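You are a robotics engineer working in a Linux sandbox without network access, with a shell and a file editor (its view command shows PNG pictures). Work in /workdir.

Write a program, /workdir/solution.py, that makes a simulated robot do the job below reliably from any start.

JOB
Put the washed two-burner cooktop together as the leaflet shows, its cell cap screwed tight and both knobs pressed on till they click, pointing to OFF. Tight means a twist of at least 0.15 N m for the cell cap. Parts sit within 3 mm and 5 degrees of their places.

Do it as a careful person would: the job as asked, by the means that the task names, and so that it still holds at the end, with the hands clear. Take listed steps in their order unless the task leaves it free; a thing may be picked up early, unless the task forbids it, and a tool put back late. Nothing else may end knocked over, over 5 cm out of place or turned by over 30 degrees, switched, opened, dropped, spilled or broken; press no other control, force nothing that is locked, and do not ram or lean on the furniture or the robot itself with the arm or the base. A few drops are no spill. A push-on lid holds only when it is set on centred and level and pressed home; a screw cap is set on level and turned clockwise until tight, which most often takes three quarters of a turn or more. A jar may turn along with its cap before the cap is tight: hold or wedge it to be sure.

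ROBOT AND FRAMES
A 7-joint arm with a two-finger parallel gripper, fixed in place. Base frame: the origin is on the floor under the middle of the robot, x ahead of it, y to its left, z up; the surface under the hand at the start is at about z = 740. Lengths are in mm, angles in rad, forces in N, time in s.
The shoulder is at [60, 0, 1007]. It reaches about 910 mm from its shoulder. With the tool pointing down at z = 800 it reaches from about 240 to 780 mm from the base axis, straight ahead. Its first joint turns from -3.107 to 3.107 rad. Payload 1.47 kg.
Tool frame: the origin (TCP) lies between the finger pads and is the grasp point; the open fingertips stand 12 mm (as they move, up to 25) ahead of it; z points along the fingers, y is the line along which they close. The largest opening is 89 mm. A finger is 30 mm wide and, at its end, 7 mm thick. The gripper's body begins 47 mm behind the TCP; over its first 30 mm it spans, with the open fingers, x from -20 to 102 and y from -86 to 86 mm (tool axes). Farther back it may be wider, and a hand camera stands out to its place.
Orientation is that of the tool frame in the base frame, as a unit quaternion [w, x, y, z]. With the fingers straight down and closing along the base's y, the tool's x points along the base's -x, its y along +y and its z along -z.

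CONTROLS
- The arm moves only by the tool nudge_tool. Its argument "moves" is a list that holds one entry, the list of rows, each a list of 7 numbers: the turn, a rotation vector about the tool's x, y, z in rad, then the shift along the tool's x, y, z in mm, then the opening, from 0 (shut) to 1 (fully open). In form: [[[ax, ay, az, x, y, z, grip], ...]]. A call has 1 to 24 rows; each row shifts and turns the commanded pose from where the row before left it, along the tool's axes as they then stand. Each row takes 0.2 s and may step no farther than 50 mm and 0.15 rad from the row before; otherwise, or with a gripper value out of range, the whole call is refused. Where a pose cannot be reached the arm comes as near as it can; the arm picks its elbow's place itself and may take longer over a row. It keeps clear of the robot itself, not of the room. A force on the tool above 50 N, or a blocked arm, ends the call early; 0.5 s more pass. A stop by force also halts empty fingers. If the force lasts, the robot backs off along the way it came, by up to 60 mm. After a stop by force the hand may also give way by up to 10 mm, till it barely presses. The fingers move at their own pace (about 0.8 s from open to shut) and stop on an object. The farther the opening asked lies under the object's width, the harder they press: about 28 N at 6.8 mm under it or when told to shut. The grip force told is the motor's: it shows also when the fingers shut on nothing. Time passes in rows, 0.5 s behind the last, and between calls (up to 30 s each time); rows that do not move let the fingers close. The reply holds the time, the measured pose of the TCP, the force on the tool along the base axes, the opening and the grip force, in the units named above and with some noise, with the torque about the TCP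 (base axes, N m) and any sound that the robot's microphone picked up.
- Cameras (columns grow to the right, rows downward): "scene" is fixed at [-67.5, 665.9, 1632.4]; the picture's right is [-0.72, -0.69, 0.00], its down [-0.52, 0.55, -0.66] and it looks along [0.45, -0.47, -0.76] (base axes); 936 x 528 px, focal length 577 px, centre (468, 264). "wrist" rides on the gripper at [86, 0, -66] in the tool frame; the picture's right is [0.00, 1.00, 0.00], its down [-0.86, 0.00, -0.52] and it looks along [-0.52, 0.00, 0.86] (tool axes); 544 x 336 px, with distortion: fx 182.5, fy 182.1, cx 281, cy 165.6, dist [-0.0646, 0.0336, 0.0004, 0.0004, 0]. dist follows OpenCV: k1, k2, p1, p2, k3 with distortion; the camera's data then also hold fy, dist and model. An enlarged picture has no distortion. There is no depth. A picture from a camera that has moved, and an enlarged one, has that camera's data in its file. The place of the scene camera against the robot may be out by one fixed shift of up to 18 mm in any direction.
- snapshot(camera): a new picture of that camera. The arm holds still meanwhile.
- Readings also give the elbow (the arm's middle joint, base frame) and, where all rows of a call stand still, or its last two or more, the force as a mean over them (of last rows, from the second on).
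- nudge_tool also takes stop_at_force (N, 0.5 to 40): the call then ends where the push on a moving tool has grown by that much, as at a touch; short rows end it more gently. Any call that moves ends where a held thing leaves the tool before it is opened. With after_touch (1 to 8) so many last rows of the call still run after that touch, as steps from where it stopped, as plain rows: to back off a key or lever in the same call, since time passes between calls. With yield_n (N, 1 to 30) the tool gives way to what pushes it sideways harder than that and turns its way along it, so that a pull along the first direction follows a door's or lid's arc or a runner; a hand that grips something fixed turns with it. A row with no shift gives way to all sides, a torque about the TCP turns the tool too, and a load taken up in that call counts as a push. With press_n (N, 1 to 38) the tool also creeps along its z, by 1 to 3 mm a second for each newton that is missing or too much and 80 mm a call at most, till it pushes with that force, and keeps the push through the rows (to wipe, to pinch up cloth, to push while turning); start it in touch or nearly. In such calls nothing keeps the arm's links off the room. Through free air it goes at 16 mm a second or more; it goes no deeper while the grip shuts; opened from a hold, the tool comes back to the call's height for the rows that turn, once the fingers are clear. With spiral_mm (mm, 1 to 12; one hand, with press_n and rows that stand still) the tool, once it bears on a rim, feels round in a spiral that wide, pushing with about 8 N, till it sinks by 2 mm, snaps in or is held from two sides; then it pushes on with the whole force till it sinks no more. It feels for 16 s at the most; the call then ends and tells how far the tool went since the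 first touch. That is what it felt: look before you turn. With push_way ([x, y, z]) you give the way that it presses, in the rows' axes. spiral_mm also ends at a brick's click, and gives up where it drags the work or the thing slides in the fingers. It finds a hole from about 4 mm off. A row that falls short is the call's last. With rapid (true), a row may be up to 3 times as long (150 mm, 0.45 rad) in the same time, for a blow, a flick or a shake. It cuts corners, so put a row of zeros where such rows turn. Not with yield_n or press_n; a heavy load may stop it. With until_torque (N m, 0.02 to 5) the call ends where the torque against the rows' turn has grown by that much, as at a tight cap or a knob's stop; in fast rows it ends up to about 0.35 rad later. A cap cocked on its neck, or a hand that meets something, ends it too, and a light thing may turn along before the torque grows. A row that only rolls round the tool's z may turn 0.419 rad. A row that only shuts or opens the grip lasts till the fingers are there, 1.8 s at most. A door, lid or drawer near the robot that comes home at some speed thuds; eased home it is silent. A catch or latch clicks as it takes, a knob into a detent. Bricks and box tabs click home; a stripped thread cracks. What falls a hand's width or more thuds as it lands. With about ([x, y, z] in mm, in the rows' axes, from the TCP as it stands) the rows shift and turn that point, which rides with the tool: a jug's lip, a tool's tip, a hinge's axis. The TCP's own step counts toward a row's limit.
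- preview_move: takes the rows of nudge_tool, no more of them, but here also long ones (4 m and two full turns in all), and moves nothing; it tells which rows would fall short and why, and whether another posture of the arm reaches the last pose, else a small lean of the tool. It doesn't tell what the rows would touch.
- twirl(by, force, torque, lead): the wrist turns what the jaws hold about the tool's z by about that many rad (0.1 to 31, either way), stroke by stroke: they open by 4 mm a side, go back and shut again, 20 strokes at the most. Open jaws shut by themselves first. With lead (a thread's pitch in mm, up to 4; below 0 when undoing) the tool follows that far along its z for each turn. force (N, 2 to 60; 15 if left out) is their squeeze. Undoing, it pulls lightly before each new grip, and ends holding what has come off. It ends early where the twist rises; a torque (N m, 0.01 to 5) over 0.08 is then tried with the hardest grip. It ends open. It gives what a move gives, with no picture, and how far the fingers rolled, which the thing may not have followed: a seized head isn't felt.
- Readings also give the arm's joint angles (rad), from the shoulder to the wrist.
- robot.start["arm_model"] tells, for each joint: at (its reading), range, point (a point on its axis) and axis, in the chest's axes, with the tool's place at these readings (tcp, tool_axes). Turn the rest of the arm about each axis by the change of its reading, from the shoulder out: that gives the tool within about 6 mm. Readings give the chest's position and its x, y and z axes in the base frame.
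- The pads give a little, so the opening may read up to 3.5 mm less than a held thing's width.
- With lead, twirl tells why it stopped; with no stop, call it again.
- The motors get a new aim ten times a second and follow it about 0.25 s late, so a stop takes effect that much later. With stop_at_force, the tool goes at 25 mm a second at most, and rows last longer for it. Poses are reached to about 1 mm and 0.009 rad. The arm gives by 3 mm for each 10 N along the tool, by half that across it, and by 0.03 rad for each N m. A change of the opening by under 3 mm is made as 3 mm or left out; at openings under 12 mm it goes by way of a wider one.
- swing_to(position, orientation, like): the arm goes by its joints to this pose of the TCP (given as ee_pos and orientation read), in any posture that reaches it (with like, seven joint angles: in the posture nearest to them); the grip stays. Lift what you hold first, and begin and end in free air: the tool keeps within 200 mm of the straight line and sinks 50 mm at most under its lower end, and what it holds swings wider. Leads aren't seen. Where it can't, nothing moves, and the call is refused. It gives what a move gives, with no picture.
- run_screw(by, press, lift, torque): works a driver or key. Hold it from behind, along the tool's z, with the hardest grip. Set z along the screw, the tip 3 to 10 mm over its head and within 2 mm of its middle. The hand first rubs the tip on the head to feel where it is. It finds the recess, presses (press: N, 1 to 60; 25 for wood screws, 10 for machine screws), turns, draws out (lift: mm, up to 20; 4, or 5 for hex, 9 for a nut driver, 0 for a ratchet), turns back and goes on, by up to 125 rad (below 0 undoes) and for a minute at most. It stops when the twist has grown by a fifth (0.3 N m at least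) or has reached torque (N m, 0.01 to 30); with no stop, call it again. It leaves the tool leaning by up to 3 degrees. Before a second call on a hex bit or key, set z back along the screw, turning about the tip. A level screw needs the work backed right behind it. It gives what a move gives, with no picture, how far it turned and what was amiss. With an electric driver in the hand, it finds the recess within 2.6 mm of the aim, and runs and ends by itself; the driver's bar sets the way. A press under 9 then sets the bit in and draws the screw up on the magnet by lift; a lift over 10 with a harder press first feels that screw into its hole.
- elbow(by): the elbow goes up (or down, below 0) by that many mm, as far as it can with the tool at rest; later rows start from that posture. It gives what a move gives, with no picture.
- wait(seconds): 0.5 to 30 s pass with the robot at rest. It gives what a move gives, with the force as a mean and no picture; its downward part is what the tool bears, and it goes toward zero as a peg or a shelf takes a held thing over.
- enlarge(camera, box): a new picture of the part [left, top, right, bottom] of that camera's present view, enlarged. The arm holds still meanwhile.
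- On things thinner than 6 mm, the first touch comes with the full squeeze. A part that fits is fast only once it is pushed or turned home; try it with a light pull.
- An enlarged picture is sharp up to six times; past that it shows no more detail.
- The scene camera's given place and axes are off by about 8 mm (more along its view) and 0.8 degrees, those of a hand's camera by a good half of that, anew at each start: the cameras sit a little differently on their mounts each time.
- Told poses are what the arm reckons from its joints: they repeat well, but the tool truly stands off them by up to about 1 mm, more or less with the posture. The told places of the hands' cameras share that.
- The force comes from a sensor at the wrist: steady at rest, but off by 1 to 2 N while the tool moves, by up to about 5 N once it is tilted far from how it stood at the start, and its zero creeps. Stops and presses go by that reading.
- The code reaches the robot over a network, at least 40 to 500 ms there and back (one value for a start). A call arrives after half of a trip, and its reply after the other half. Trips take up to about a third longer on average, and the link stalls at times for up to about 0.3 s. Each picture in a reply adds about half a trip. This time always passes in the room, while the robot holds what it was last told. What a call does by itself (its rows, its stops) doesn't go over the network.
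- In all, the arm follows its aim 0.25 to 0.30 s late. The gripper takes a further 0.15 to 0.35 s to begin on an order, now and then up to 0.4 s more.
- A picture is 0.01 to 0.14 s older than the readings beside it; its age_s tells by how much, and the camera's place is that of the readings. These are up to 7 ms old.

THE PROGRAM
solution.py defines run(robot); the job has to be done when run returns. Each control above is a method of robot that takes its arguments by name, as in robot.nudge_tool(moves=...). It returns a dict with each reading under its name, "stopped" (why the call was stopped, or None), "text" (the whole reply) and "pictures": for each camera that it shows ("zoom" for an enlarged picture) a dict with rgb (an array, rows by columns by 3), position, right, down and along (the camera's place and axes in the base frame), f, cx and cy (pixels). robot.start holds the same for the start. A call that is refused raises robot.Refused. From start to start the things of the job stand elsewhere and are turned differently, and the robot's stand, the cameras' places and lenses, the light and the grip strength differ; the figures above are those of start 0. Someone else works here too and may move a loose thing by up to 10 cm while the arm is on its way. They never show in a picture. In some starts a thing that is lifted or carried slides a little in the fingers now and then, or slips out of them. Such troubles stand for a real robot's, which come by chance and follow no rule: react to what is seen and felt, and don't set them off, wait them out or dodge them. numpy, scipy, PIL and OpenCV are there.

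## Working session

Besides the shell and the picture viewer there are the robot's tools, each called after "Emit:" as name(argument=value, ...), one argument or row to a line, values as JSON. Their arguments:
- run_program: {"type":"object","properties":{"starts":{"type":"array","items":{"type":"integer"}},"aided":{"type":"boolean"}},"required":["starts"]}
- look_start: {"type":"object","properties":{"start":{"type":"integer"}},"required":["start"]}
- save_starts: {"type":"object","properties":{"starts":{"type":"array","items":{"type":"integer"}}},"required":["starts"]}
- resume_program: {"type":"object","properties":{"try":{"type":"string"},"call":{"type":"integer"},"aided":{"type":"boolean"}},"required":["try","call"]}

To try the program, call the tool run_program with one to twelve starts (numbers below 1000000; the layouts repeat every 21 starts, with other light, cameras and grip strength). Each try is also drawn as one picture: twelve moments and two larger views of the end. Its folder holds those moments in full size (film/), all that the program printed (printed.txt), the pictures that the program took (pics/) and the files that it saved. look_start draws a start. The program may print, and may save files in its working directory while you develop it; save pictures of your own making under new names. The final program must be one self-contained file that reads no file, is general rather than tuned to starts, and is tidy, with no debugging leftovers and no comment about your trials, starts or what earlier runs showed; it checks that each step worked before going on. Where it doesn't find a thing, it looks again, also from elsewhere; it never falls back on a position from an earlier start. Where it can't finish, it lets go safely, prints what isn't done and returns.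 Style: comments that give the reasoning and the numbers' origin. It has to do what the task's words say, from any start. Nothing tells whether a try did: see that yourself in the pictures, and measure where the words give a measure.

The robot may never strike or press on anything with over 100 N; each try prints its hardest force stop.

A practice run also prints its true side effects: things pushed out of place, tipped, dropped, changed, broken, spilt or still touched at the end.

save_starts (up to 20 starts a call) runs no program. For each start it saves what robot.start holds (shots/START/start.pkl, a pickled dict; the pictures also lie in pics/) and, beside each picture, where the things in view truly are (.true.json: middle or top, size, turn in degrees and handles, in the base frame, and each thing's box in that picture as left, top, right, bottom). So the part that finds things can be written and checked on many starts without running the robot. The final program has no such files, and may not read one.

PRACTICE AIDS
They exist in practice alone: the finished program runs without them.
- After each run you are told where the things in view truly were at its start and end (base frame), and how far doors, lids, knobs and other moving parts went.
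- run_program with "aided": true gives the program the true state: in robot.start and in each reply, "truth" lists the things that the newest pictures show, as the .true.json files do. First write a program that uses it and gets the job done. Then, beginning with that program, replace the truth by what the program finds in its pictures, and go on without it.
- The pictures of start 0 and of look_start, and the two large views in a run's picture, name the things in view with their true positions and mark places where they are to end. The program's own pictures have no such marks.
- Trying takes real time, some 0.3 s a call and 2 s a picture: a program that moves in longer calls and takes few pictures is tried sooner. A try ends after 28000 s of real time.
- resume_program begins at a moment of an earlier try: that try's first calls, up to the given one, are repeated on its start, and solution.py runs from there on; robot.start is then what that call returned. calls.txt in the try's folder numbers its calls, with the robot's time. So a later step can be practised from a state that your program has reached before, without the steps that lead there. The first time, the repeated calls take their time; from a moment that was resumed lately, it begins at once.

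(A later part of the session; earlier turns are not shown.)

```bash
cd /workdir && ls && wc -l src/*.py && cat src/a_geom.py src/b_vision.py
```

```text
dev
pics
runs
shots
solution.py
src
start0
  230 src/a_geom.py
  259 src/b_vision.py
  201 src/c_arm.py
  100 src/d_room.py
  169 src/e_eyes.py
  375 src/f_job.py
 1334 total
"""Puts the two-burner cooktop together in the order of its leaflet.

Every part is found with the hand camera by laying a model of its edges over
enlarged pictures. The same fit tells how a part sits in the fingers and
whether it has ended on its seat. Lengths are in mm, angles in rad, and poses
are 4 x 4 matrices in the base frame.
"""
import itertools

import cv2
import numpy as np
from scipy.optimize import least_squares
from scipy.spatial.transform import Rotation

X, Y, Z = np.eye(3)
TABLE_Z = 740.0                           # from the robot's description
SHOULDER = np.array([60.0, 0.0, 1007.0])  # likewise
MAX_OPENING = 88.8                        # as the open gripper reads


class Trouble(Exception):
    """A step did not work; the text says what was seen or felt."""


# ---------------------------------------------------------------- geometry

def turn(vector):
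    return Rotation.from_rotvec(vector).as_matrix()


def turn_of(matrix):
    return Rotation.from_matrix(matrix).as_rotvec()


def frame(position=(0, 0, 0), axes=np.eye(3)):
    pose = np.eye(4)
    pose[:3, :3], pose[:3, 3] = axes, position
    return pose


def upright(position, yaw=0.0):
    return frame(position, turn(Z * yaw))


def shifted(pose, by):
    return frame(by) @ pose


def carry(pose, points):
    return points @ pose[:3, :3].T + pose[:3, 3]


def at(pose):
    return pose[:3, 3]


def yaw_of(pose):
    return np.arctan2(pose[1, 0] - pose[0, 1], pose[0, 0] + pose[1, 1])


def tilt_of(pose):
    return np.arccos(np.clip(pose[2, 2], -1, 1))


def apart(a, b):
    """Level distance between two poses."""
    return np.linalg.norm(at(a)[:2] - at(b)[:2])


def heading(angle):
    return np.array([np.cos(angle), np.sin(angle), 0.0])


def bearing(point):
    """The direction of a point from the arm's first axis."""
    return np.arctan2(point[1] - SHOULDER[1], point[0] - SHOULDER[0])


def wrap(angle, period=2 * np.pi):
    return (angle + period / 2) % period - period / 2


def pointing_down(yaw, lean=0.0):
    """Tool axes: x (the camera's side) along yaw, and the fingers leaning
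    toward that side about the closing line, which so stays level."""
    return turn(Z * yaw) @ np.diag([1.0, -1.0, -1.0]) @ turn(Y * lean)


def grid(reach, step, axes=(X, Y)):
    """Shifts of up to reach along each of the axes."""
    line = np.arange(-int(reach / step), int(reach / step) + 1) * step
    return np.array(list(itertools.product(line, repeat=len(axes)))) @ np.array(axes)


def crosses_box(points, eye, low, high):
    """Which of the sight lines from the points to the eye pass through a box."""
    way = eye - points
    way[np.abs(way) < 1e-9] = 1e-9
    a, b = (low - points) / way, (high - points) / way
    enter, leave = np.minimum(a, b).max(1), np.maximum(a, b).min(1)
    return (enter < leave) & (leave > 0) & (enter < 1)


# ------------------------------------------------------------------ shapes

class Shape:
    """A turned body, given by its (radius, height) outline, with upright plates on it.

    The origin is the middle of its foot. `rims` are the outline's corners that
    show as edges. A plate is (direction, half thickness, outline); `marks` are
    printed lines.
    """
    CELL = 0.25  # mm; raster for the test of what the body hides

    def __init__(self, outline, rims, plates=(), marks=(), period=None):
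        self.outline = np.array(outline, float)
        self.plates = [(heading(a), half, np.array(o, float)) for a, half, o in plates]
        self.period = period  # the turn after which it looks the same; None if round
        corners = np.vstack([self.outline] + [o for _, _, o in self.plates])
        self.radius, self.height = corners.max(0)
        self.spacing = self.radius / 16 + 0.3
        self.masks = [self._raster(o) for o in [self.outline] + [o for _, _, o in self.plates]]
        pieces = [self._circle(*self.outline[i]) for i in rims]
        pieces += [self._line(a, b) for a, b in marks]
        for way, half, o in self.plates:
            for side in (-half, half):
                face = o[:, :1] * way + o[:, 1:] * Z + side * np.cross(Z, way)
                pieces += [self._line(a, b) for a, b in zip(face, np.roll(face, -1, 0))]
            top = o[o[:, 1] == o[:, 1].max()]
            for middle in top[:, :1] * way + top[:, 1:] * Z:
                across = half * np.cross(Z, way)
                pieces.append(self._line(middle - across, middle + across))
        self.fixed = np.vstack(pieces)
        ends = zip(self.outline, np.roll(self.outline, -1, 0))
        self.walls = [(a, b) for a, b in ends if a[0] > 0 and abs(a[0] - b[0]) < 0.5 and b[1] > a[1] + 3]

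    def _raster(self, outline):
        size = np.array([self.height + 2, 2 * self.radius + 2]) / self.CELL
        mask = np.zeros(size.astype(int), np.uint8)
        cv2.fillPoly(mask, [np.round((outline + [self.radius + 1, 1]) / self.CELL).astype(np.int32)], 1)
        return cv2.erode(mask, np.ones((3, 3), np.uint8)) > 0

    def _circle(self, radius, height):
        angle = np.linspace(0, 2 * np.pi, max(16, int(2 * np.pi * radius / self.spacing)), endpoint=False)
        c, s, zero = np.cos(angle), np.sin(angle), 0 * angle
        return np.c_[radius * c, radius * s, zero + height, -s, c, zero]

    def _line(self, a, b):
        a, b = np.array(a, float), np.array(b, float)
        length = np.linalg.norm(b - a)
        n = max(1, int(length / self.spacing))
        share = (np.arange(n)[:, None] + 0.5) / n
        return np.c_[a + share * (b - a), np.tile((b - a) / length, (n, 1))]

    def _filled(self, mask, u, z):
        rows = np.clip(np.round((z + 1) / self.CELL).astype(int), 0, mask.shape[0] - 1)
        cols = np.clip(np.round((u + self.radius + 1) / self.CELL).astype(int), 0, mask.shape[1] - 1)
        return mask[rows, cols]

    def hides(self, points, eye, first=0.5):
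        """Which points (own axes) the body hides from the eye."""
        way = eye - points
        way /= np.linalg.norm(way, axis=1, keepdims=True)
        steps = np.geomspace(first + 8, 2.2 * self.radius + self.height, 36) - 8
        q = points[:, None] + way[:, None] * steps[:, None]
        solid = self._filled(self.masks[0], np.hypot(q[..., 0], q[..., 1]), q[..., 2])
        for (along, half, _), mask in zip(self.plates, self.masks[1:]):
            within = np.abs(q @ np.cross(Z, along)) < half - 0.2
            solid |= within & self._filled(mask, q @ along, q[..., 2])
        return solid.any(1)

    def edges(self, eye):
        """Points and tangents of the edges that an eye (own axes) sees."""
        pieces = [self.fixed]
        distance, side = np.hypot(eye[0], eye[1]), np.arctan2(eye[1], eye[0])
        for a, b in self.walls:
            if distance > 1.2 * a[0]:
                for sign in (-1, 1):
                    way = heading(side + sign * np.arccos(a[0] / distance))
                    pieces.append(self._line(a[0] * way + a[1] * Z, b[0] * way + b[1] * Z))
        edges = np.vstack(pieces)
        edges = edges[~self.hides(edges[:, :3], eye)]
        return edges[:, :3], edges[:, 3:]


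# All outlines were measured on enlarged hand-camera pictures, to about 0.2 mm.

def cup_shape(r, stem):
    return Shape([(0, 0), (stem, 0), (stem, 12), (r - 6, 13), (r, 20), (r, 32), (r - 3, 32),
                  (r - 4, 31), (r - 4, 25), (stem - 4.3, 25), (0, 25)], rims=[4, 5, 6, 7, 9])


def ring_shape(r, bore):
    return Shape([(bore, 0), (r - 6.4, 0), (r - 6.4, 6), (r, 6), (r, 16), (r - 1, 17),
                  (bore + 1, 17), (bore, 16)], rims=[3, 4, 5, 6, 7])


def cover_shape(r, spigot):
    return Shape([(0, 0), (spigot, 0), (spigot, 6), (r, 6), (r, 13), (r / 2, 14.5), (0, 15)], rims=[3, 4])


def socket_shape(bore):
    return Shape([(bore, 0), (21, 0), (21, 16), (19, 18), (bore + 1.6, 18), (bore, 16.4)],
                 rims=[1, 2, 3, 4, 5])


PRONG = [(43, 66), (44, 60), (86, 53), (84, 14), (95.5, 10), (98, 52), (97, 66)]
POINTER = [(3, -1.7, 25.6), (16.1, -1.7, 25.6), (16.1, 1.7, 25.6), (3, 1.7, 25.6)]
SHAPES = {
    "cell": Shape([(0, 0), (13, 0), (13, 37), (13, 47), (12, 48), (3.5, 48), (3.5, 50), (0, 50)],
                  rims=[1, 2, 3, 4, 6]),
    "cap": Shape([(17.5, 0), (21, 0), (21, 20), (19, 22), (0, 22), (0, 19), (17.5, 19)], rims=[1, 2, 3]),
    "drip ring": Shape([(22, 0), (72, 0), (81, 15), (77.4, 16.2), (70.4, 1.4), (25, 1.4), (24.8, 7.8), (22, 7.8)],
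                       rims=[2, 3, 4, 6, 7]),
    "large cup": cup_shape(28, 15),
    "small cup": cup_shape(22, 11),
    "large ring": ring_shape(30, 16),
    "small ring": ring_shape(24, 10),
    "large cover": cover_shape(29, 15.6),
    "small cover": cover_shape(23, 9.6),
    "pot stand": Shape([(82, 0), (87, 0), (87, 14), (82, 14)], rims=[0, 1, 2, 3], period=np.pi / 2,
                       plates=[(k * np.pi / 2, 2.5, PRONG) for k in range(4)]),
    "knob": Shape([(0, 0), (19, 0.5), (19, 6.3), (17, 8.4), (0, 8.4)], rims=[1, 2, 3], period=2 * np.pi,
                  plates=[(0, 7, [(-17, 8.4), (17, 8.4), (17, 24.3), (-17, 24.3)])],
                  marks=list(zip(POINTER, POINTER[1:] + POINTER[:1]))),
    "large socket": socket_shape(15.4),
    "small socket": socket_shape(11.4),
    "holder": Shape([(13.6, 0), (17.2, 0), (17.2, 8), (16.2, 9), (14.6, 9), (13.6, 8)], rims=[1, 2, 3, 4, 5]),
    "spindle": Shape([(0, 0), (3, 0), (3, 11.8), (2, 14), (0, 14)], rims=[1, 2, 3]),
}


# ------------------------------------------------------------------ vision

def edge_field(log_image):
    """Edge direction per pixel, as (cos, sin) of its double angle, of length 0 to 1.

    Anything well over the picture's grain counts alike, so that neither the
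    light nor a glare spot outweighs the faint edges of a black part.
    """
    gx = cv2.Sobel(log_image, cv2.CV_32F, 1, 0, scale=1 / 8)
    gy = cv2.Sobel(log_image, cv2.CV_32F, 0, 1, scale=1 / 8)
    xx, xy, yy = (gx * gx).sum(2), (gx * gy).sum(2), (gy * gy).sum(2)
    power = xx + yy
    grain = max(np.sqrt(np.median(power[power > 0])), 0.003)
    return np.dstack([xx - yy, 2 * xy]) / (power + (2 * grain) ** 2)[..., None], grain


def sample(image, uv):
    flat = uv.reshape(len(uv), -1, 2).astype(np.float32)
    values = cv2.remap(image, flat[..., 0], flat[..., 1], cv2.INTER_LINEAR, borderMode=cv2.BORDER_REPLICATE)
    return values.reshape(uv.shape[:-1] + image.shape[2:])


def agreement(field, uv, normals):
    """Per pixel, -1 to 1: is there an edge in the picture that has this normal?"""
    double = np.c_[normals[:, 0] ** 2 - normals[:, 1] ** 2, 2 * normals[:, 0] * normals[:, 1]]
    return (sample(field, uv) * double).sum(-1)


def told_pose(picture):
    u, _, vt = np.linalg.svd(np.c_[picture["right"], picture["down"], picture["along"]])
    return frame(picture["position"], u @ vt)


class View:
    """An enlarged (so undistorted) picture, and the boxes that stand in its way."""

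    def __init__(self, picture, blinds=()):
        self.rgb = picture["rgb"]
        self.size = np.array(self.rgb.shape[1::-1])
        self.focal = picture["f"]
        self.centre = np.array([picture["cx"], picture["cy"]]) - 0.5
        self.told = self.camera = told_pose(picture)
        self.blinds = list(blinds)
        self.log = cv2.GaussianBlur(np.log(self.rgb.astype(np.float32) + 60), (0, 0), 0.9)
        self.field, self.grain = edge_field(self.log)

    def project(self, points):
        local = (points - at(self.camera)) @ self.camera[:3, :3]
        return self.centre + self.focal * local[..., :2] / np.maximum(local[..., 2:], 1.0)

    def scale(self, point):
        """Pixels per mm at a point."""
        return self.focal / max((point - at(self.camera)) @ self.camera[:3, 2], 1.0)

    def sees(self, points):
        uv = self.project(points)
        free = ((uv > 2) & (uv < self.size - 3)).all(1)
        for pose, low, high in self.blinds:
            back = np.linalg.inv(pose)
            free &= ~crosses_box(carry(back, points), carry(back, at(self.camera)), low, high)
        return free

    def edges(self, shape, pose, above=-1.0):
        """The shape's edge points in view, their normals in the picture, and their share of all."""
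        points, tangents = shape.edges(carry(np.linalg.inv(pose), at(self.camera)))
        high = points[:, 2] > above
        points, tangents = carry(pose, points[high]), tangents[high] @ pose[:3, :3].T
        free = self.sees(points)
        points, tangents = points[free], tangents[free]
        along = self.project(points + 0.1 * tangents) - self.project(points)
        along /= np.linalg.norm(along, axis=1, keepdims=True) + 1e-9
        return points, along[:, ::-1] * [1, -1], free.sum() / max(len(free), 1)

    def nearest_edges(self, points, normals, reach):
        """Pixels from each point to the picture's edge along its normal, and a weight for each."""
        steps = np.arange(-np.ceil(reach) - 1, np.ceil(reach) + 1.1, 0.5)
        line = self.project(points)[:, None] + normals[:, None] * steps[:, None]
        along = normals[:, None, ::-1] * [1, -1]
        values = sum(sample(self.log, line + k * along) for k in (-1.5, 0, 1.5)) / 3
        slope = np.linalg.norm(values[:, 2:] - values[:, :-2], axis=2)
        before, middle, after = slope[:, :-2], slope[:, 1:-1], slope[:, 2:]
        steps = steps[2:-2]
        merit = (middle >= before) * (middle > after) * middle / (middle + 8 * self.grain)
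        merit *= np.exp(-0.5 * (steps / reach) ** 2)
        i, k = np.arange(len(points)), merit.argmax(1)
        a, b, c = before[i, k], middle[i, k], after[i, k]
        offset = steps[k] + np.clip(0.25 * (a - c) / np.minimum(a - 2 * b + c, -1e-9), -0.5, 0.5)
        return offset, (merit.max(1) > 0) * b ** 2 / (b ** 2 + (5 * self.grain) ** 2)

    def colour(self, points):
        free = self.sees(points)
        return np.median(sample(self.rgb, self.project(points[free])), 0) if free.any() else None


class Fit:
    """A shape laid over a view: how well its edges agree (0 to 1), and over how many mm."""

    def __init__(self, view, shape, pose, above=-1.0):
        self.pose = pose
        points, normals, self.seen = view.edges(shape, pose, above)
        self.match = self.evidence = 0.0
        if len(points) >= 12:
            slack = np.hypot(0.6, 0.25 * view.scale(at(pose)))  # pixels: blur, and the model's error
            offset, weight = view.nearest_edges(points, normals, 1.5 * slack)
            found = agreement(view.field, view.project(points) + normals * offset[:, None], normals)
            self.match = float((np.maximum(found, 0) * (weight > 0) * np.exp(-0.5 * (offset / slack) ** 2)).mean())
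            # A wrong shape of a like size still gets about a third of its outline to agree.
            self.evidence = (self.match - 0.35) * len(points) * shape.spacing


def search(view, shape, poses, shifts, blur, above=-1.0):
    """The best of the poses under the best of the shifts; edges may be off by blur mm."""
    field = cv2.GaussianBlur(view.field, (0, 0), max(0.5, blur * view.scale(at(poses[0]))))
    best = (-1.0, poses[0])
    for pose in poses:
        points, normals, _ = view.edges(shape, pose, above)
        if len(points) >= 12:
            thin = slice(None, None, 1 + len(points) // 160)
            scores = agreement(field, view.project(points[thin] + shifts[:, None]), normals[thin]).mean(1)
            if scores.max() > best[0]:
                best = (scores.max(), shifted(pose, shifts[scores.argmax()]))
    return best[1]


def refine(view, shape, pose, slides, spins=(), above=-1.0, reaches=(1.0, 0.6, 0.35, 0.25, 0.25)):
    """Gauss-Newton fit of the shape's edges, free to slide along and spin about the given axes."""
    slides, spins = np.reshape(slides, (-1, 3)), np.reshape(spins, (-1, 3)) / shape.radius
    for reach in reaches:
        points, normals, _ = view.edges(shape, pose, above)
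        if len(points) < 12:
            break
        pixels = max(reach * view.scale(at(pose)), 1.5)
        offset, weight = view.nearest_edges(points, normals, pixels)
        middle, uv = points.mean(0), view.project(points)
        ways = list(slides) + [np.cross(axis, points - middle) for axis in spins]
        slopes = np.array([((view.project(points + 0.1 * way) - uv) * normals).sum(1) * 10 for way in ways]).T
        step = np.zeros(len(ways))
        for _ in range(4):
            w = weight / (1 + ((offset - slopes @ step) / (0.4 * pixels)) ** 2)
            step = np.linalg.solve(slopes.T @ (slopes * w[:, None]) + 0.3 * np.eye(len(ways)), slopes.T @ (w * offset))
        spin = turn(step[len(slides):] @ spins)
        pose = frame(middle + step[:len(slides)] @ slides - spin @ middle, spin) @ pose
    return Fit(view, shape, pose, above)


def pointer_contrast(view, pose):
    """How many times brighter a knob's fin is where the white pointer should be than at its other end."""
    stripe = np.array([(x, 0, 25.5) for x in range(4, 15, 2)])
    ahead, behind = (view.colour(carry(pose, stripe * [sign, 1, 1])) for sign in (1, -1))
    return 1.0 if ahead is None or behind is None else (ahead.sum() + 30) / (behind.sum() + 30)


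def fit_standing(view, kind, pose, reach, any_yaw=False, give=1.5, above=-1.0):
    """Fits a thing that stands upright within reach mm of a pose, and within give mm of its height."""
    shape = SHAPES[kind]
    step = max(0.7, reach / 12, 0.8 / view.scale(at(pose)))
    spins = [Z] if shape.period else []

    def turned(span, count):
        return [pose @ upright((0, 0, 0), yaw) for yaw in np.linspace(-span, span, count)] if spins else [pose]

    if spins and any_yaw:
        span = min(shape.period, np.pi) / 2
        blur = max(step, shape.radius * span / 24)
        pose = search(view, shape, turned(span, 25), grid(reach, blur), 0.7 * blur, above)
        reach = 2 * blur
    pose = search(view, shape, turned(3 * step / shape.radius, 5), grid(reach, step), 0.7 * step, above)
    if kind == "knob" and pointer_contrast(view, pose) < 1:  # its outline is the same both ways round
        pose = pose @ upright((0, 0, 0), np.pi)
    reaches = (2 * step, 1.0, 0.6, 0.35, 0.25, 0.25)
    fit = refine(view, shape, pose, (X, Y), spins, above, reaches)
    if give:
        free = refine(view, shape, fit.pose, (X, Y, Z), spins, above, reaches)
        if free.match > fit.match and abs(free.pose[2, 3] - pose[2, 3]) < give:
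            return free
    return fit


# The circles (radius, height) by which each thing is first picked out from above.
CIRCLES = {
    "cell": [(13, 47)], "cap": [(21, 20)], "knob": [(19, 6)],
    "drip ring": [(80, 16)], "pot stand": [(87, 14), (82, 14)],
    "large cup": [(28, 32)], "small cup": [(22, 32)],
    "large ring": [(29.5, 16.5), (16.5, 16.5)], "small ring": [(23.5, 16.5), (10.5, 16.5)],
    "large cover": [(29, 13)], "small cover": [(23, 13)],
    "large socket": [(15.4, 16.4)], "small socket": [(11.4, 16.4)], "holder": [(17.2, 8)],
}


def greenness(colour):
    return (colour[..., 1] - colour[..., 0]) / (colour[..., 1] + colour[..., 0] + 20.0)


def right_colours(view, kind, pose):
    """Tells like outlines apart by colour ratios, which hold in any light."""
    def on_circle(radius, height):
        return view.colour(carry(pose, np.array([radius * heading(a) + height * Z for a in np.arange(24) * np.pi / 12])))

    shape = SHAPES[kind]
    family = kind if kind in ("drip ring", "pot stand") else kind.split()[-1]
    radius, height = {"cell": (8, 48), "ring": (shape.radius - 7, 17), "cup": (shape.radius - 1.5, 32),
                      "drip ring": (45, 2), "pot stand": (84.5, 14)}.get(family, (shape.radius / 2, shape.height))
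    top = on_circle(radius, height)
    if top is None:
        return False
    yellowness = (top[0] - top[2]) / (top[0] + top[2] + 20.0)
    if family in ("cell", "ring"):
        return yellowness > 0.2
    if yellowness > 0.3 or greenness(top) > 0.06:
        return False
    if family == "cup":  # a dark jet in the middle of a bright bowl
        jet = on_circle(3, 25)
        return jet is None or top.sum() > 1.3 * jet.sum()
    return True


def on_table(view, kind, pose):
    """The green top shows round the thing; so it doesn't round what is printed on the leaflet."""
    around = carry(pose, np.array([(SHAPES[kind].radius + 9) * heading(a) for a in np.arange(24) * np.pi / 12]))
    around = around[view.sees(around)]
    return len(around) > 0 and (greenness(sample(view.rgb, view.project(around)).astype(float)) > 0.03).mean() > 0.3


def spot(view, kinds, level, most=3, least=0.4):
    """Things of these kinds that stand on a level surface anywhere in a view, as (kind, Fit)."""
    eye = at(view.camera)
    corners = (np.array([[0, 0], [1, 0], [0, 1], [1, 1]]) * view.size - view.centre) / view.focal
    rays = np.c_[corners, np.ones(4)] @ view.camera[:3, :3].T
    ground = eye[:2] + rays[:, :2] * ((level - eye[2]) / np.minimum(rays[:, 2], -0.2))[:, None]
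    low, high = np.maximum(ground.min(0), eye[:2] - 600), np.minimum(ground.max(0), eye[:2] + 600)
    pitch = max(0.7, (high - low).max() / 700)
    xs, ys = np.meshgrid(np.arange(low[0], high[0], pitch), np.arange(low[1], high[1], pitch))
    uv = view.project(np.dstack([xs, ys, 0 * xs + level]))
    field = edge_field(sample(view.log, uv))[0] * ((uv > 2) & (uv < view.size - 3)).all(2)[..., None]
    found = []
    for kind in kinds:
        # Drawn on the surface, a raised circle is still one, scaled about the point under the camera.
        grow = (eye[2] - level) / (eye[2] - level - CIRCLES[kind][0][1])
        radii = [radius * grow / pitch for radius, _ in CIRCLES[kind]]
        half = int(max(radii)) + 4
        u, v = np.meshgrid(np.arange(-half, half + 1.0), np.arange(-half, half + 1.0))
        ring = sum(np.exp(-0.5 * (np.hypot(u, v) - radius) ** 2) for radius in radii)
        ring /= ring.sum() * (u * u + v * v + 1e-9)
        score = cv2.filter2D(field[..., 0], -1, ring * (u * u - v * v), borderType=cv2.BORDER_CONSTANT)
        score += cv2.filter2D(field[..., 1], -1, ring * 2 * u * v, borderType=cv2.BORDER_CONSTANT)
        for _ in range(most):
            row, col = np.unravel_index(score.argmax(), score.shape)
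            if score[row, col] < 0.25:
                break
            cv2.circle(score, (int(col), int(row)), int(15 / pitch), 0, -1)
            middle = eye[:2] + (np.array([xs[row, col], ys[row, col]]) - eye[:2]) / grow
            pose = frame([*middle, level])
            if right_colours(view, kind, pose) and (level > TABLE_Z + 30 or on_table(view, kind, pose)):
                fit = fit_standing(view, kind, pose, 3.0, any_yaw=True, give=0)
                if fit.match > least and fit.seen > 0.5 and (kind != "knob" or pointer_contrast(view, fit.pose) > 1.3):
                    found.append((kind, fit))
    return found
```

```bash
cd /workdir && cat src/c_arm.py src/d_room.py
```

```text
# --------------------------------------------------------------------- arm

def fingertip(width):
    """How far the tips stand ahead of the TCP: 12 mm when open, up to 25 on their 55 mm links."""
    return np.sqrt(55.0 ** 2 - (35.5 - (MAX_OPENING - width) / 2) ** 2) - 30.0


def finger_boxes(width):
    """Pads and their links in the tool frame, as (low, high) corners."""
    boxes = []
    for low, high in (((-15, 0, -25), (15, 13, fingertip(width))), ((-19, -2, -75), (19, 42, -20))):
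        for side in (1, -1):
            corners = (np.array([low, high]) + Y * width / 2) * [1, side, 1]
            boxes.append((corners.min(0), corners.max(0)))
    return boxes


def hand_points(width):
    """Points on the outside of the fingers, their links, the body and the camera (tool frame)."""
    fingers = [(x, side * (width / 2 + y), z) for side in (1, -1) for x in (-15, 0, 15)
               for y, z in ((0, fingertip(width)), (7, fingertip(width)), (13, -5), (28, -25), (42, -45))]
    body = [(x, y, -47) for x in (-20, 20) for y in range(-86, 87, 43)]
    camera = [(x, y, -47) for x in (50, 76, 102) for y in (-25, 0, 25)] + [(115, y, -75) for y in (-25, 25)]
    return np.array(fingers + body + camera, float)


def polar(pose):
    """A tool pose as the arm sees it: bearing, radius, height, lean (2) and the last joint's roll."""
    side = bearing(at(pose))
    axes = turn(-Z * side) @ pose[:3, :3]
    hinge = np.cross(-Z, axes[:, 2])
    lean = hinge * np.arccos(np.clip(-axes[2, 2], -1, 1)) / max(np.linalg.norm(hinge), 1e-9)
    x = turn(-lean) @ axes[:, 0]
    radius = np.linalg.norm((at(pose) - SHOULDER)[:2])
    return np.array([side, radius, pose[2, 3], lean[0], lean[1], np.arctan2(x[1], x[0])])


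def from_polar(side, radius, height, lean_x, lean_y, roll):
    position = SHOULDER * [1, 1, 0] + radius * heading(side) + height * Z
    return frame(position, turn(Z * side) @ turn([lean_x, lean_y, 0]) @ pointing_down(roll))


def within_reach(pose):
    """By the arm model, the wrist lies 247 mm behind the TCP and 76 mm off the tool's axis,
    at most 649 mm from the shoulder; the last joint turns by 3.05 rad either way."""
    z = pose[:3, 2]
    flange = at(pose) - 247 * z
    outward = heading(bearing(flange))
    offset = outward - (outward @ z) * z
    stretch = np.linalg.norm(flange - 76 * offset / np.linalg.norm(offset) - SHOULDER)
    return 125 < stretch < 641 and abs(polar(pose)[5]) < 2.9


def pulled_in(pose):
    """The pose, brought toward the middle of the arm's reach as far as it has to be."""
    side, radius = polar(pose)[:2]
    for step in range(0, 200, 5):
        nearer = shifted(pose, heading(side) * step * np.sign(450 - radius))
        if within_reach(nearer):
            return nearer
    return pose


class Arm:
    """Moves the tool to poses of the base frame and takes calibrated pictures."""

    def __init__(self, robot):
        self.robot = robot
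        self.opening = 1.0
        self.lens = robot.start["pictures"]["wrist"]
        self.aim = None
        self.clicks = 0
        self.note(robot.start)
        self.mount = np.linalg.inv(self.pose) @ told_pose(self.lens)
        self.camera_shift = np.zeros(3)  # of the told camera places against the told tool places
        self.camera_error = np.eye(4)    # of the camera on its mount

    def note(self, reply, aim=None):
        """Takes in a reply. Rows go on from the last aim, unless the arm was kept from it."""
        w, x, y, z = reply["orientation"]
        self.pose = frame(reply["ee_pos"], Rotation.from_quat([x, y, z, w]).as_matrix())
        self.width = reply["gripper_width"]
        self.force = np.array(reply["force"])
        self.reply = reply
        self.clicks += any(line.startswith("heard") and ("snap" in line or "click" in line)
                           for line in reply["text"].splitlines())
        reached = aim is not None and not reply["stopped"] and np.linalg.norm(at(aim) - at(self.pose)) < 3.5
        self.aim = aim if reached else self.pose
        return reply

    def rows(self, poses):
        steps = [np.linalg.inv(a) @ b for a, b in zip([self.aim] + poses, poses)]
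        return [[*map(float, turn_of(s[:3, :3])), *map(float, at(s)), self.opening] for s in steps]

    def follow(self, poses, **options):
        """Runs through the poses; False if the arm was stopped on the way."""
        while poses:
            part, poses = poses[:24], poses[24:]
            if self.note(self.robot.nudge_tool(moves=[self.rows(part)], **options), part[-1])["stopped"]:
                return False
        return True

    @staticmethod
    def path(start, goal, pace, swing=0.14):
        """Poses on an arc round the arm's axis, which keeps clear of its column and
        never winds the last joint through its gap. It starts and ends gently."""
        a, b = polar(start), polar(goal)
        change = np.abs(b - a)
        length = np.linalg.norm([change[0] * max(a[1], b[1]), change[1], change[2]])
        if length < 100:
            shares = np.linspace(0, 1, 5)
            poses = [from_polar(*(a + s * (b - a))) for s in shares]
        else:
            poses = [from_polar(*(a + s * (b - a))) for s in np.linspace(0, 1, 9)]
        angle = sum(np.linalg.norm(turn_of(p[:3, :3].T @ q[:3, :3])) for p, q in zip(poses, poses[1:]))
        n = int(np.ceil(max(length / pace, 1.05 * angle / swing, 1)))
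        speeds = np.r_[0.3, 0.7, np.ones(n - 2), 0.7, 0.3] if n > 2 else np.ones(n)
        poses = []
        for share in np.cumsum(speeds) / speeds.sum():
            pose = from_polar(*(a + share * (b - a)))
            if length < 100:
                pose[:3, 3] = at(start) + share * (at(goal) - at(start))
            poses.append(pose)
        return poses

    def move(self, goal, pace=40.0, **options):
        return self.follow(self.path(self.aim, goal, pace), **options)

    def settle(self, goal, within):
        """The joints stop up to 1.5 mm off their aim; this takes out what the readings show of it."""
        for _ in range(3):
            miss = at(goal) - at(self.pose)
            if np.linalg.norm(miss * [1, 1, 0.5]) < within:
                break
            self.follow([frame(at(self.aim) + 0.8 * miss, goal[:3, :3])] * 2)

    def route(self, goal, height):
        """Three legs: up to a height, across, and down to the goal."""
        first, last = (pulled_in(shifted(pose, Z * (height - pose[2, 3]))) if pose[2, 3] < height - 1 else pose
                       for pose in (self.aim, goal))
        return (self.path(self.aim, first, 40) if first is not self.aim else [], self.path(first, last, 42),
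                self.path(last, goal, 40) if last is not goal else [])

    def can_follow(self, way, ends):
        keep = np.unique(np.linspace(0, len(way) - 1, 20).round().astype(int))
        try:
            reply = self.robot.preview_move(moves=[self.rows([way[i] for i in keep] + ends)])
        except self.robot.Refused:
            return False
        return "would fall short" not in reply["text"]

    def grip(self, width):
        self.opening = float(np.clip(width / MAX_OPENING, 0, 1))
        self.follow([self.aim])

    def rest(self, seconds=0.5):
        return self.note(self.robot.wait(seconds=seconds), self.aim)

    def unwind(self, pose):
        """Swings to a pose in free air with the elbow straight up, the posture that reaches most."""
        x, y, z, w = Rotation.from_matrix(pose[:3, :3]).as_quat()
        like = [float(bearing(at(pose))), -0.2, 0.0, 2.1, 0.0, 1.3, float(-polar(pose)[5])]
        self.note(self.robot.swing_to(position=at(pose).tolist(), orientation=[w, x, y, z], like=like), pose)

    def set_mount(self, views):
        """Splits the told camera places into a mount on the tool and a fixed shift."""
        system = np.vstack([np.c_[view.reading[:3, :3], np.eye(3)] for view in views])
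        places = np.concatenate([at(view.told) - at(view.reading) for view in views])
        place, self.camera_shift = np.split(np.linalg.lstsq(system, places, rcond=None)[0], 2)
        axes = Rotation.from_matrix([view.reading[:3, :3].T @ view.told[:3, :3] for view in views]).mean()
        self.mount = frame(place, axes.as_matrix())

    def calibrated(self, told):
        return shifted(told, -self.camera_shift) @ self.camera_error

    def look(self, points):
        """An enlarged picture that takes in the points, or None if they are out of view."""
        local = carry(np.linalg.inv(self.pose @ self.mount @ self.camera_error), np.array(points))
        flat = local[:, :2] / np.maximum(local[:, 2:], 0.3 * np.linalg.norm(local, axis=1, keepdims=True))
        square = np.minimum((flat ** 2).sum(1, keepdims=True), 2.5)
        k1, k2 = self.lens["dist"][:2]
        uv = flat * (1 + k1 * square + k2 * square ** 2) * self.lens["f"] + [self.lens["cx"], self.lens["cy"]]
        size = np.array(self.lens["rgb"].shape[1::-1])
        low, high = np.clip(uv.min(0), 0, size), np.clip(uv.max(0), 0, size)
        if (high - low).min() < 4:
            return None
        half = size / 2 * max(((high - low) / size).max(), 1 / 6)  # no more detail past six times
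        middle = np.clip((low + high) / 2, half, size - half)
        box = [int(round(v)) for v in (*(middle - half), *(middle + half))]
        picture = self.robot.enlarge(camera="wrist", box=box)["pictures"]["zoom"]
        view = View(picture, [(self.pose, low, high) for low, high in finger_boxes(self.width)])
        view.camera = self.calibrated(view.told)
        view.reading = self.pose
        view.tool = shifted(view.told, -self.camera_shift) @ np.linalg.inv(self.mount)
        return view

    def look_at(self, pose, radius, height):
        rim = [radius * heading(a) + z * Z for a in np.arange(8) * np.pi / 4 for z in (0, height)]
        return self.look(carry(pose, np.array(rim)))


# ------------------------------------------------------- what stands where

DECK_Z = TABLE_Z + 75.0
# Fixtures in the cooktop's own axes (x to the back, where OFF is), as measured in pictures.
FIXTURES = {"large socket": (15, 150, 0), "small socket": (15, -150, 0), "holder": (95, 0, 0),
            "left spindle": (-108, 40, 0), "right spindle": (-108, -40, 0)}
BODY = (np.array([-145.0, -275, -75]), np.array([145.0, 275, 0]))
# Its gas inlet, and the leaflet that leans back behind it, in two steps.
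SURROUNDINGS = [(np.array([40.0, -305, -60]), np.array([130.0, -275, -15])),
                (np.array([205.0, -250, -75]), np.array([450.0, 250, 40])),
                (np.array([260.0, -250, -75]), np.array([450.0, 250, 195]))]


class Thing:
    """A part or fixture and where it was last seen."""

    def __init__(self, kind, pose, fitted=False):
        self.kind, self.shape, self.pose, self.fitted = kind, SHAPES[kind], pose, fitted

    def posts(self):
        """Upright cylinders (x, y, top, radius) that cover it."""
        if self.kind == "pot stand":
            tops = [(*(84.5 * heading(a))[:2], 14) for a in np.arange(48) * np.pi / 24]
            tops += [(*(r * heading(a))[:2], 66) for a in np.arange(4) * np.pi / 2 for r in range(47, 96, 8)]
            return np.c_[carry(self.pose, np.array(tops)), np.full(len(tops), 5.0)]
        if self.kind == "drip ring":
            tops = [(*(75 * heading(a))[:2], 16) for a in np.arange(48) * np.pi / 24]
            return np.c_[carry(self.pose, np.array(tops)), np.full(len(tops), 6.0)]
        return np.array([[*carry(self.pose, Z * self.shape.height), self.shape.radius]])

    def overlaps(self, other):
        small, large = sorted((self.shape.radius, other.shape.radius))
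        distance = apart(self.pose, other.pose)
        within = {self.kind, other.kind} & {"pot stand", "drip ring"} and distance + small < 80
        return distance < small + large - 6 and not within

    def hull(self):
        """Points round its foot and its top, in its own axes."""
        return np.array([self.shape.radius * heading(a) + z * Z
                         for a in np.arange(16) * np.pi / 8 for z in (0, self.shape.height)])


class Room:
    """The cooktop, its fixtures and the parts: all that the hand has to keep clear of."""

    def __init__(self):
        self.cooktop = None
        self.fixtures = {}
        self.parts = []
        self.mislaid = set()  # kinds of which one has fallen, so that it may lie on the deck

    def set_cooktop(self, places):
        """Lays the cooktop's axes through the seen places of its sockets and holder."""
        own = np.array([FIXTURES[name] for name in places], float)
        seen = np.array(list(places.values()))
        a, b = ((p - p.mean(0))[:, :2] @ [1, 1j] for p in (own, seen))
        axes = turn(Z * np.angle((b * a.conj()).sum()))
        self.cooktop = frame(seen.mean(0) - axes @ own.mean(0), axes)
        self.fixtures = {name: Thing(name if name in SHAPES else "spindle", self.cooktop @ frame(place), True)
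                         for name, place in FIXTURES.items()}
        return np.abs(carry(self.cooktop, own) - seen)[:, :2].max()

    def of_kind(self, kind):
        return [part for part in self.parts if part.kind == kind]

    def take_in(self, hits):
        """Adds the parts that are still missing; where readings of a place differ, the best-backed wins."""
        readings = []
        for kind, fit in sorted(hits, key=lambda hit: -hit[1].evidence):
            thing = Thing(kind, fit.pose)
            if not any(thing.overlaps(other) for other in readings):
                readings.append(thing)
                others = [*self.parts, *self.fixtures.values()]
                if len(self.of_kind(kind)) < PART_COUNTS[kind] and not any(thing.overlaps(t) for t in others):
                    self.parts.append(thing)

    def table(self):
        return self.cooktop[2, 3] + BODY[0][2]

    def over_deck(self, point):
        own = carry(np.linalg.inv(self.cooktop), point)
        return bool((np.abs(own[:2]) < BODY[1][:2]).all())

    def blinds(self):
        return [(self.cooktop, BODY[0] + 1, BODY[1] - 1)] if self.cooktop is not None else []

    def clearance(self, points, but=()):
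        """The least distance from any of the points to anything but the table."""
        posts = np.vstack([t.posts() for t in [*self.fixtures.values(), *self.parts] if t not in but])
        low = points[points[:, 2] < posts[:, 2].max() + 60]
        gaps = np.dstack([np.linalg.norm(low[:, None, :2] - posts[:, :2], axis=2) - posts[:, 3],
                          low[:, None, 2] - posts[:, 2]]).reshape(-1, 2)
        own = carry(np.linalg.inv(self.cooktop), points)
        least = 60.0
        for gap in [gaps] + [np.maximum(a - own, own - b) for a, b in [BODY] + SURROUNDINGS]:
            if len(gap):
                least = min(least, (np.linalg.norm(np.maximum(gap, 0), axis=1) + np.minimum(gap.max(1), 0)).min())
        return least
```

```bash
cd /workdir && cat src/e_eyes.py
```

```text
# --------------------------------------------------- finding and measuring

LOOK_DOWN = 0.54  # the lean at which the hand camera looks straight down
# Bearing and radius of the table patches that are searched, each about 380 x 600 mm.
STATIONS = [(0, 270), (0.7, 330), (1.25, 560), (0.85, 700), (0.5, 720),
            (-0.5, 720), (-0.85, 700), (-1.25, 560), (-0.7, 330)]
# Fixture, roll, lean and distance of the tool, and what else is in view from there.
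CALIBRATION_VIEWS = [
    ("large socket", 0, 0, 200, ["small socket"]), ("large socket", 0, 0, 60, []),
    ("large socket", 1.3, 0.5, 80, []), ("large socket", 2.7, 0, 60, []),
    ("holder", 1.5, 0, 130, ["small socket"]), ("holder", 0, 0, 55, []),
    ("small socket", -2.7, 0, 60, []), ("small socket", -1.3, 0.5, 80, []), ("small socket", 0, 0, 60, [])]
PART_COUNTS = {"cell": 1, "cap": 1, "drip ring": 2, "large cup": 1, "small cup": 1, "large ring": 1,
               "small ring": 1, "large cover": 1, "small cover": 1, "pot stand": 2, "knob": 2}
GOOD_MATCH = 0.42  # in close pictures the right shape scores 0.5 to 0.9, a wrong one about 0.3


class Scout:
    """Moves the hand about the room and finds out where things are."""

    def __init__(self, robot):
        self.robot = robot
        self.arm = Arm(robot)
        self.room = Room()
        self.load = None  # (part, grasp) while something is held

    def report(self, *things):  # DEV
        pass  # DEV

    def travel(self, goal):
        """Goes to a pose on the lowest route that clears everything on the way."""
        arm, points, but = self.arm, hand_points(self.arm.width), []
        if self.load:
            part, grasp = self.load
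            points, but = np.vstack([points, carry(grasp.held, part.hull())]), [part]
        for height in np.arange(min(arm.aim[2, 3], goal[2, 3]), 1150, 12.0):
            up, across, down = arm.route(goal, height)
            swept = np.vstack([carry(pose, points) for pose in Arm.path((up or [arm.aim])[-1], across[-1], 12.0)])
            # A part may have been moved unseen, so a long way also clears the tallest of them.
            floor = TABLE_Z + (SHAPES["pot stand"].height + 8) * (apart(arm.aim, goal) > 40)
            if swept[:, 2].min() > floor and self.room.clearance(swept, but) > 12:
                break
        if not arm.follow(up + across + down):
            raise Trouble(f"the arm was stopped on its way ({arm.reply['stopped']})")

    def look_at(self, pose, radius, height):
        view = self.arm.look_at(pose, radius, height)
        if view is None:
            raise Trouble("the place is out of the camera's view")
        view.blinds += self.room.blinds()
        return view

    def find_cooktop(self):
        """Looks for the triangle that the two sockets and the cell holder make."""
        arm = self.arm
        arm.unwind(frame([430, 0, 1100], pointing_down(0, LOOK_DOWN)))
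        names = ["large socket", "small socket", "holder"]
        seen = {name: [] for name in names}
        for x, y, half in [(540, 0, 290), (540, 130, 190), (540, -130, 190), (460, 0, 290), (620, 0, 290)]:
            arm.move(frame([x - 110, y, 1100 if half > 200 else 1030], pointing_down(0, LOOK_DOWN)))
            view = arm.look(np.array([(x + a * 0.6 * half, y + b * half, DECK_Z) for a in (-1, 1) for b in (-1, 1)]))
            for name, fit in spot(view, names, DECK_Z, most=4, least=0.3):
                seen[name].append(at(fit.pose))
            trios = [dict(zip(names, trio)) for trio in itertools.product(*seen.values())]
            # The uncalibrated camera sees the layout up to 3 % too large or small.
            if trios and self.room.set_cooktop(min(trios, key=self.room.set_cooktop)) < 10:
                return
        raise Trouble("the cooktop was not found")

    def calibrate(self):
        """Finds how the camera truly sits on the hand: only with the right pose do views of the
        fixtures from all sides agree. That also fixes the cooktop's place."""
        arm, room = self.arm, self.room
        sightings = []
        for name, roll, lean, distance, also in CALIBRATION_VIEWS:
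            target = at(room.fixtures[name].pose) + 10 * Z
            axes = pointing_down(bearing(target) + roll, lean)
            arm.move(frame(target - distance * axes[:, 2], axes))
            arm.rest()
            sightings += [(seen, arm.look_at(room.fixtures[seen].pose, 36, 18)) for seen in [name] + also]
        sightings = [(name, view) for name, view in sightings if view is not None]
        arm.set_mount([view for _, view in sightings])

        def unpack(values):
            return frame(values[:3], turn(values[3:6] / 100)), room.cooktop @ upright(values[6:9], values[9] / 100)

        def errors(values, points):
            error, cooktop = unpack(values)
            terms = [values[:6] / [8, 8, 8, 1, 1, 1], [(cooktop[2, 3] - DECK_Z) / 0.7]]
            for name, view, point in points:
                camera = shifted(view.told, -arm.camera_shift) @ error
                miss = carry(np.linalg.inv(camera) @ cooktop, FIXTURES[name] + 12 * Z) - point
                ray = point / np.linalg.norm(point)
                # Across the line of sight a fit is good to 0.25 mm, along it to 1 % of the distance.
                terms += [(miss - ray * (miss @ ray)) / 0.25, [miss @ ray / (0.01 * np.linalg.norm(point))]]
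            return np.concatenate(terms)

        for reach in (12, 4, 2):
            points = []
            for name, view in sightings:
                view.camera = arm.calibrated(view.told)
                fit = fit_standing(view, name, room.fixtures[name].pose, reach, give=2 * reach)
                if fit.match > 0.3:
                    points.append((name, view, carry(np.linalg.inv(view.camera), at(fit.pose) + 12 * Z)))
            best = least_squares(errors, np.zeros(10), args=(points,), loss="soft_l1")
            arm.camera_error, cooktop = unpack(best.x)
            room.set_cooktop({name: carry(cooktop, np.array(place)) for name, place in FIXTURES.items()})
        self.report("calibration", best.x[:6], at(room.cooktop), 100 * yaw_of(room.cooktop), len(points), np.median(np.abs(best.fun)), np.abs(best.fun).max(), arm.camera_shift, at(arm.mount))
        if len(points) < 7 or np.median(np.abs(best.fun)) > 1.5:
            raise Trouble("the views of the cooktop do not agree")

    def scan(self, point, roll=0.0, size=1.0):
        """Looks down on a patch of the table, 380 x 600 mm times size, and on the deck within it."""
        room = self.room
        side, radius = polar(frame(point))[:2]
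        # The fingers hide the view on their side, so the patch lies mostly on the camera's.
        radius = max(radius - 100 * size * np.cos(roll), 260)
        pose = frame(SHOULDER * [1, 1, 0] + radius * heading(side) + (TABLE_Z + 460 * size - 110) * Z,
                     pointing_down(side + roll, LOOK_DOWN))
        self.arm.opening = 1.0
        self.travel(pulled_in(pose))
        patch = upright([*point[:2], TABLE_Z], side)
        view = self.arm.look(carry(patch, size * np.array([(190 * a, 300 * b, 0) for a in (-1, 1) for b in (-1, 1)])))
        if view is None:
            return []
        view.blinds += room.blinds()
        kinds = [kind for kind, count in PART_COUNTS.items() if count > sum(p.fitted for p in room.of_kind(kind))]
        hits = spot(view, kinds, room.table())
        if room.mislaid:
            hits += [(kind, fit) for kind, fit in spot(view, room.mislaid, room.cooktop[2, 3] + 1, most=6)
                     if room.over_deck(at(fit.pose))]
        self.report("scan", "-", point, roll, size, [(k, at(f.pose)[:2].round(), round(f.match, 2)) for k, f in hits], self.arm.reply["elbow"], view)
        return hits

    def stations(self):
        return [SHOULDER + radius * heading(side) for side, radius in STATIONS]

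    def survey(self):
        self.room.take_in([hit for point in self.stations() for hit in self.scan(point)])
        self.report("survey", [(p.kind, at(p.pose)[:2].round(1)) for p in self.room.parts])

    def find(self, kind, near=None):
        """A loose part of a kind. If none is known, it is looked for: first round the place
        where one was last, then all over the table, and from both sides."""
        room = self.room
        size = 1.0 if SHAPES[kind].radius > 50 else 0.75
        searches = [] if near is None else [(near, 0, size), (near, 2.7, size), (near, 1.4, 0.6), (near, -1.4, 1.0)]
        searches += [(point, roll, 1.0) for roll in (2.7, 0) for point in self.stations()]
        for search_from in [None] + searches:
            if search_from:
                room.take_in(self.scan(*search_from))
            loose = [part for part in room.of_kind(kind) if not part.fitted]
            if loose:
                return loose
        raise Trouble(f"no loose {kind} was found")

    def measure(self, thing, reach, above=-1.0):
        """Fits a standing thing in a close picture, and takes over its pose if the fit is good."""
        view = self.look_at(thing.pose, thing.shape.radius + reach + 3, thing.shape.height)
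        fit = fit_standing(view, thing.kind, thing.pose, reach, above=above)
        self.report("measure", thing.kind, at(fit.pose), yaw_of(fit.pose), at(fit.pose) - at(thing.pose), fit.match, view, fit)
        good = fit.match > GOOD_MATCH and fit.seen > 0.25
        if good:
            # A turn that leaves it looking the same is none.
            period = thing.shape.period or 1e-6
            thing.pose = upright(at(fit.pose), yaw_of(thing.pose) + wrap(yaw_of(fit.pose) - yaw_of(thing.pose), period))
        return good
```

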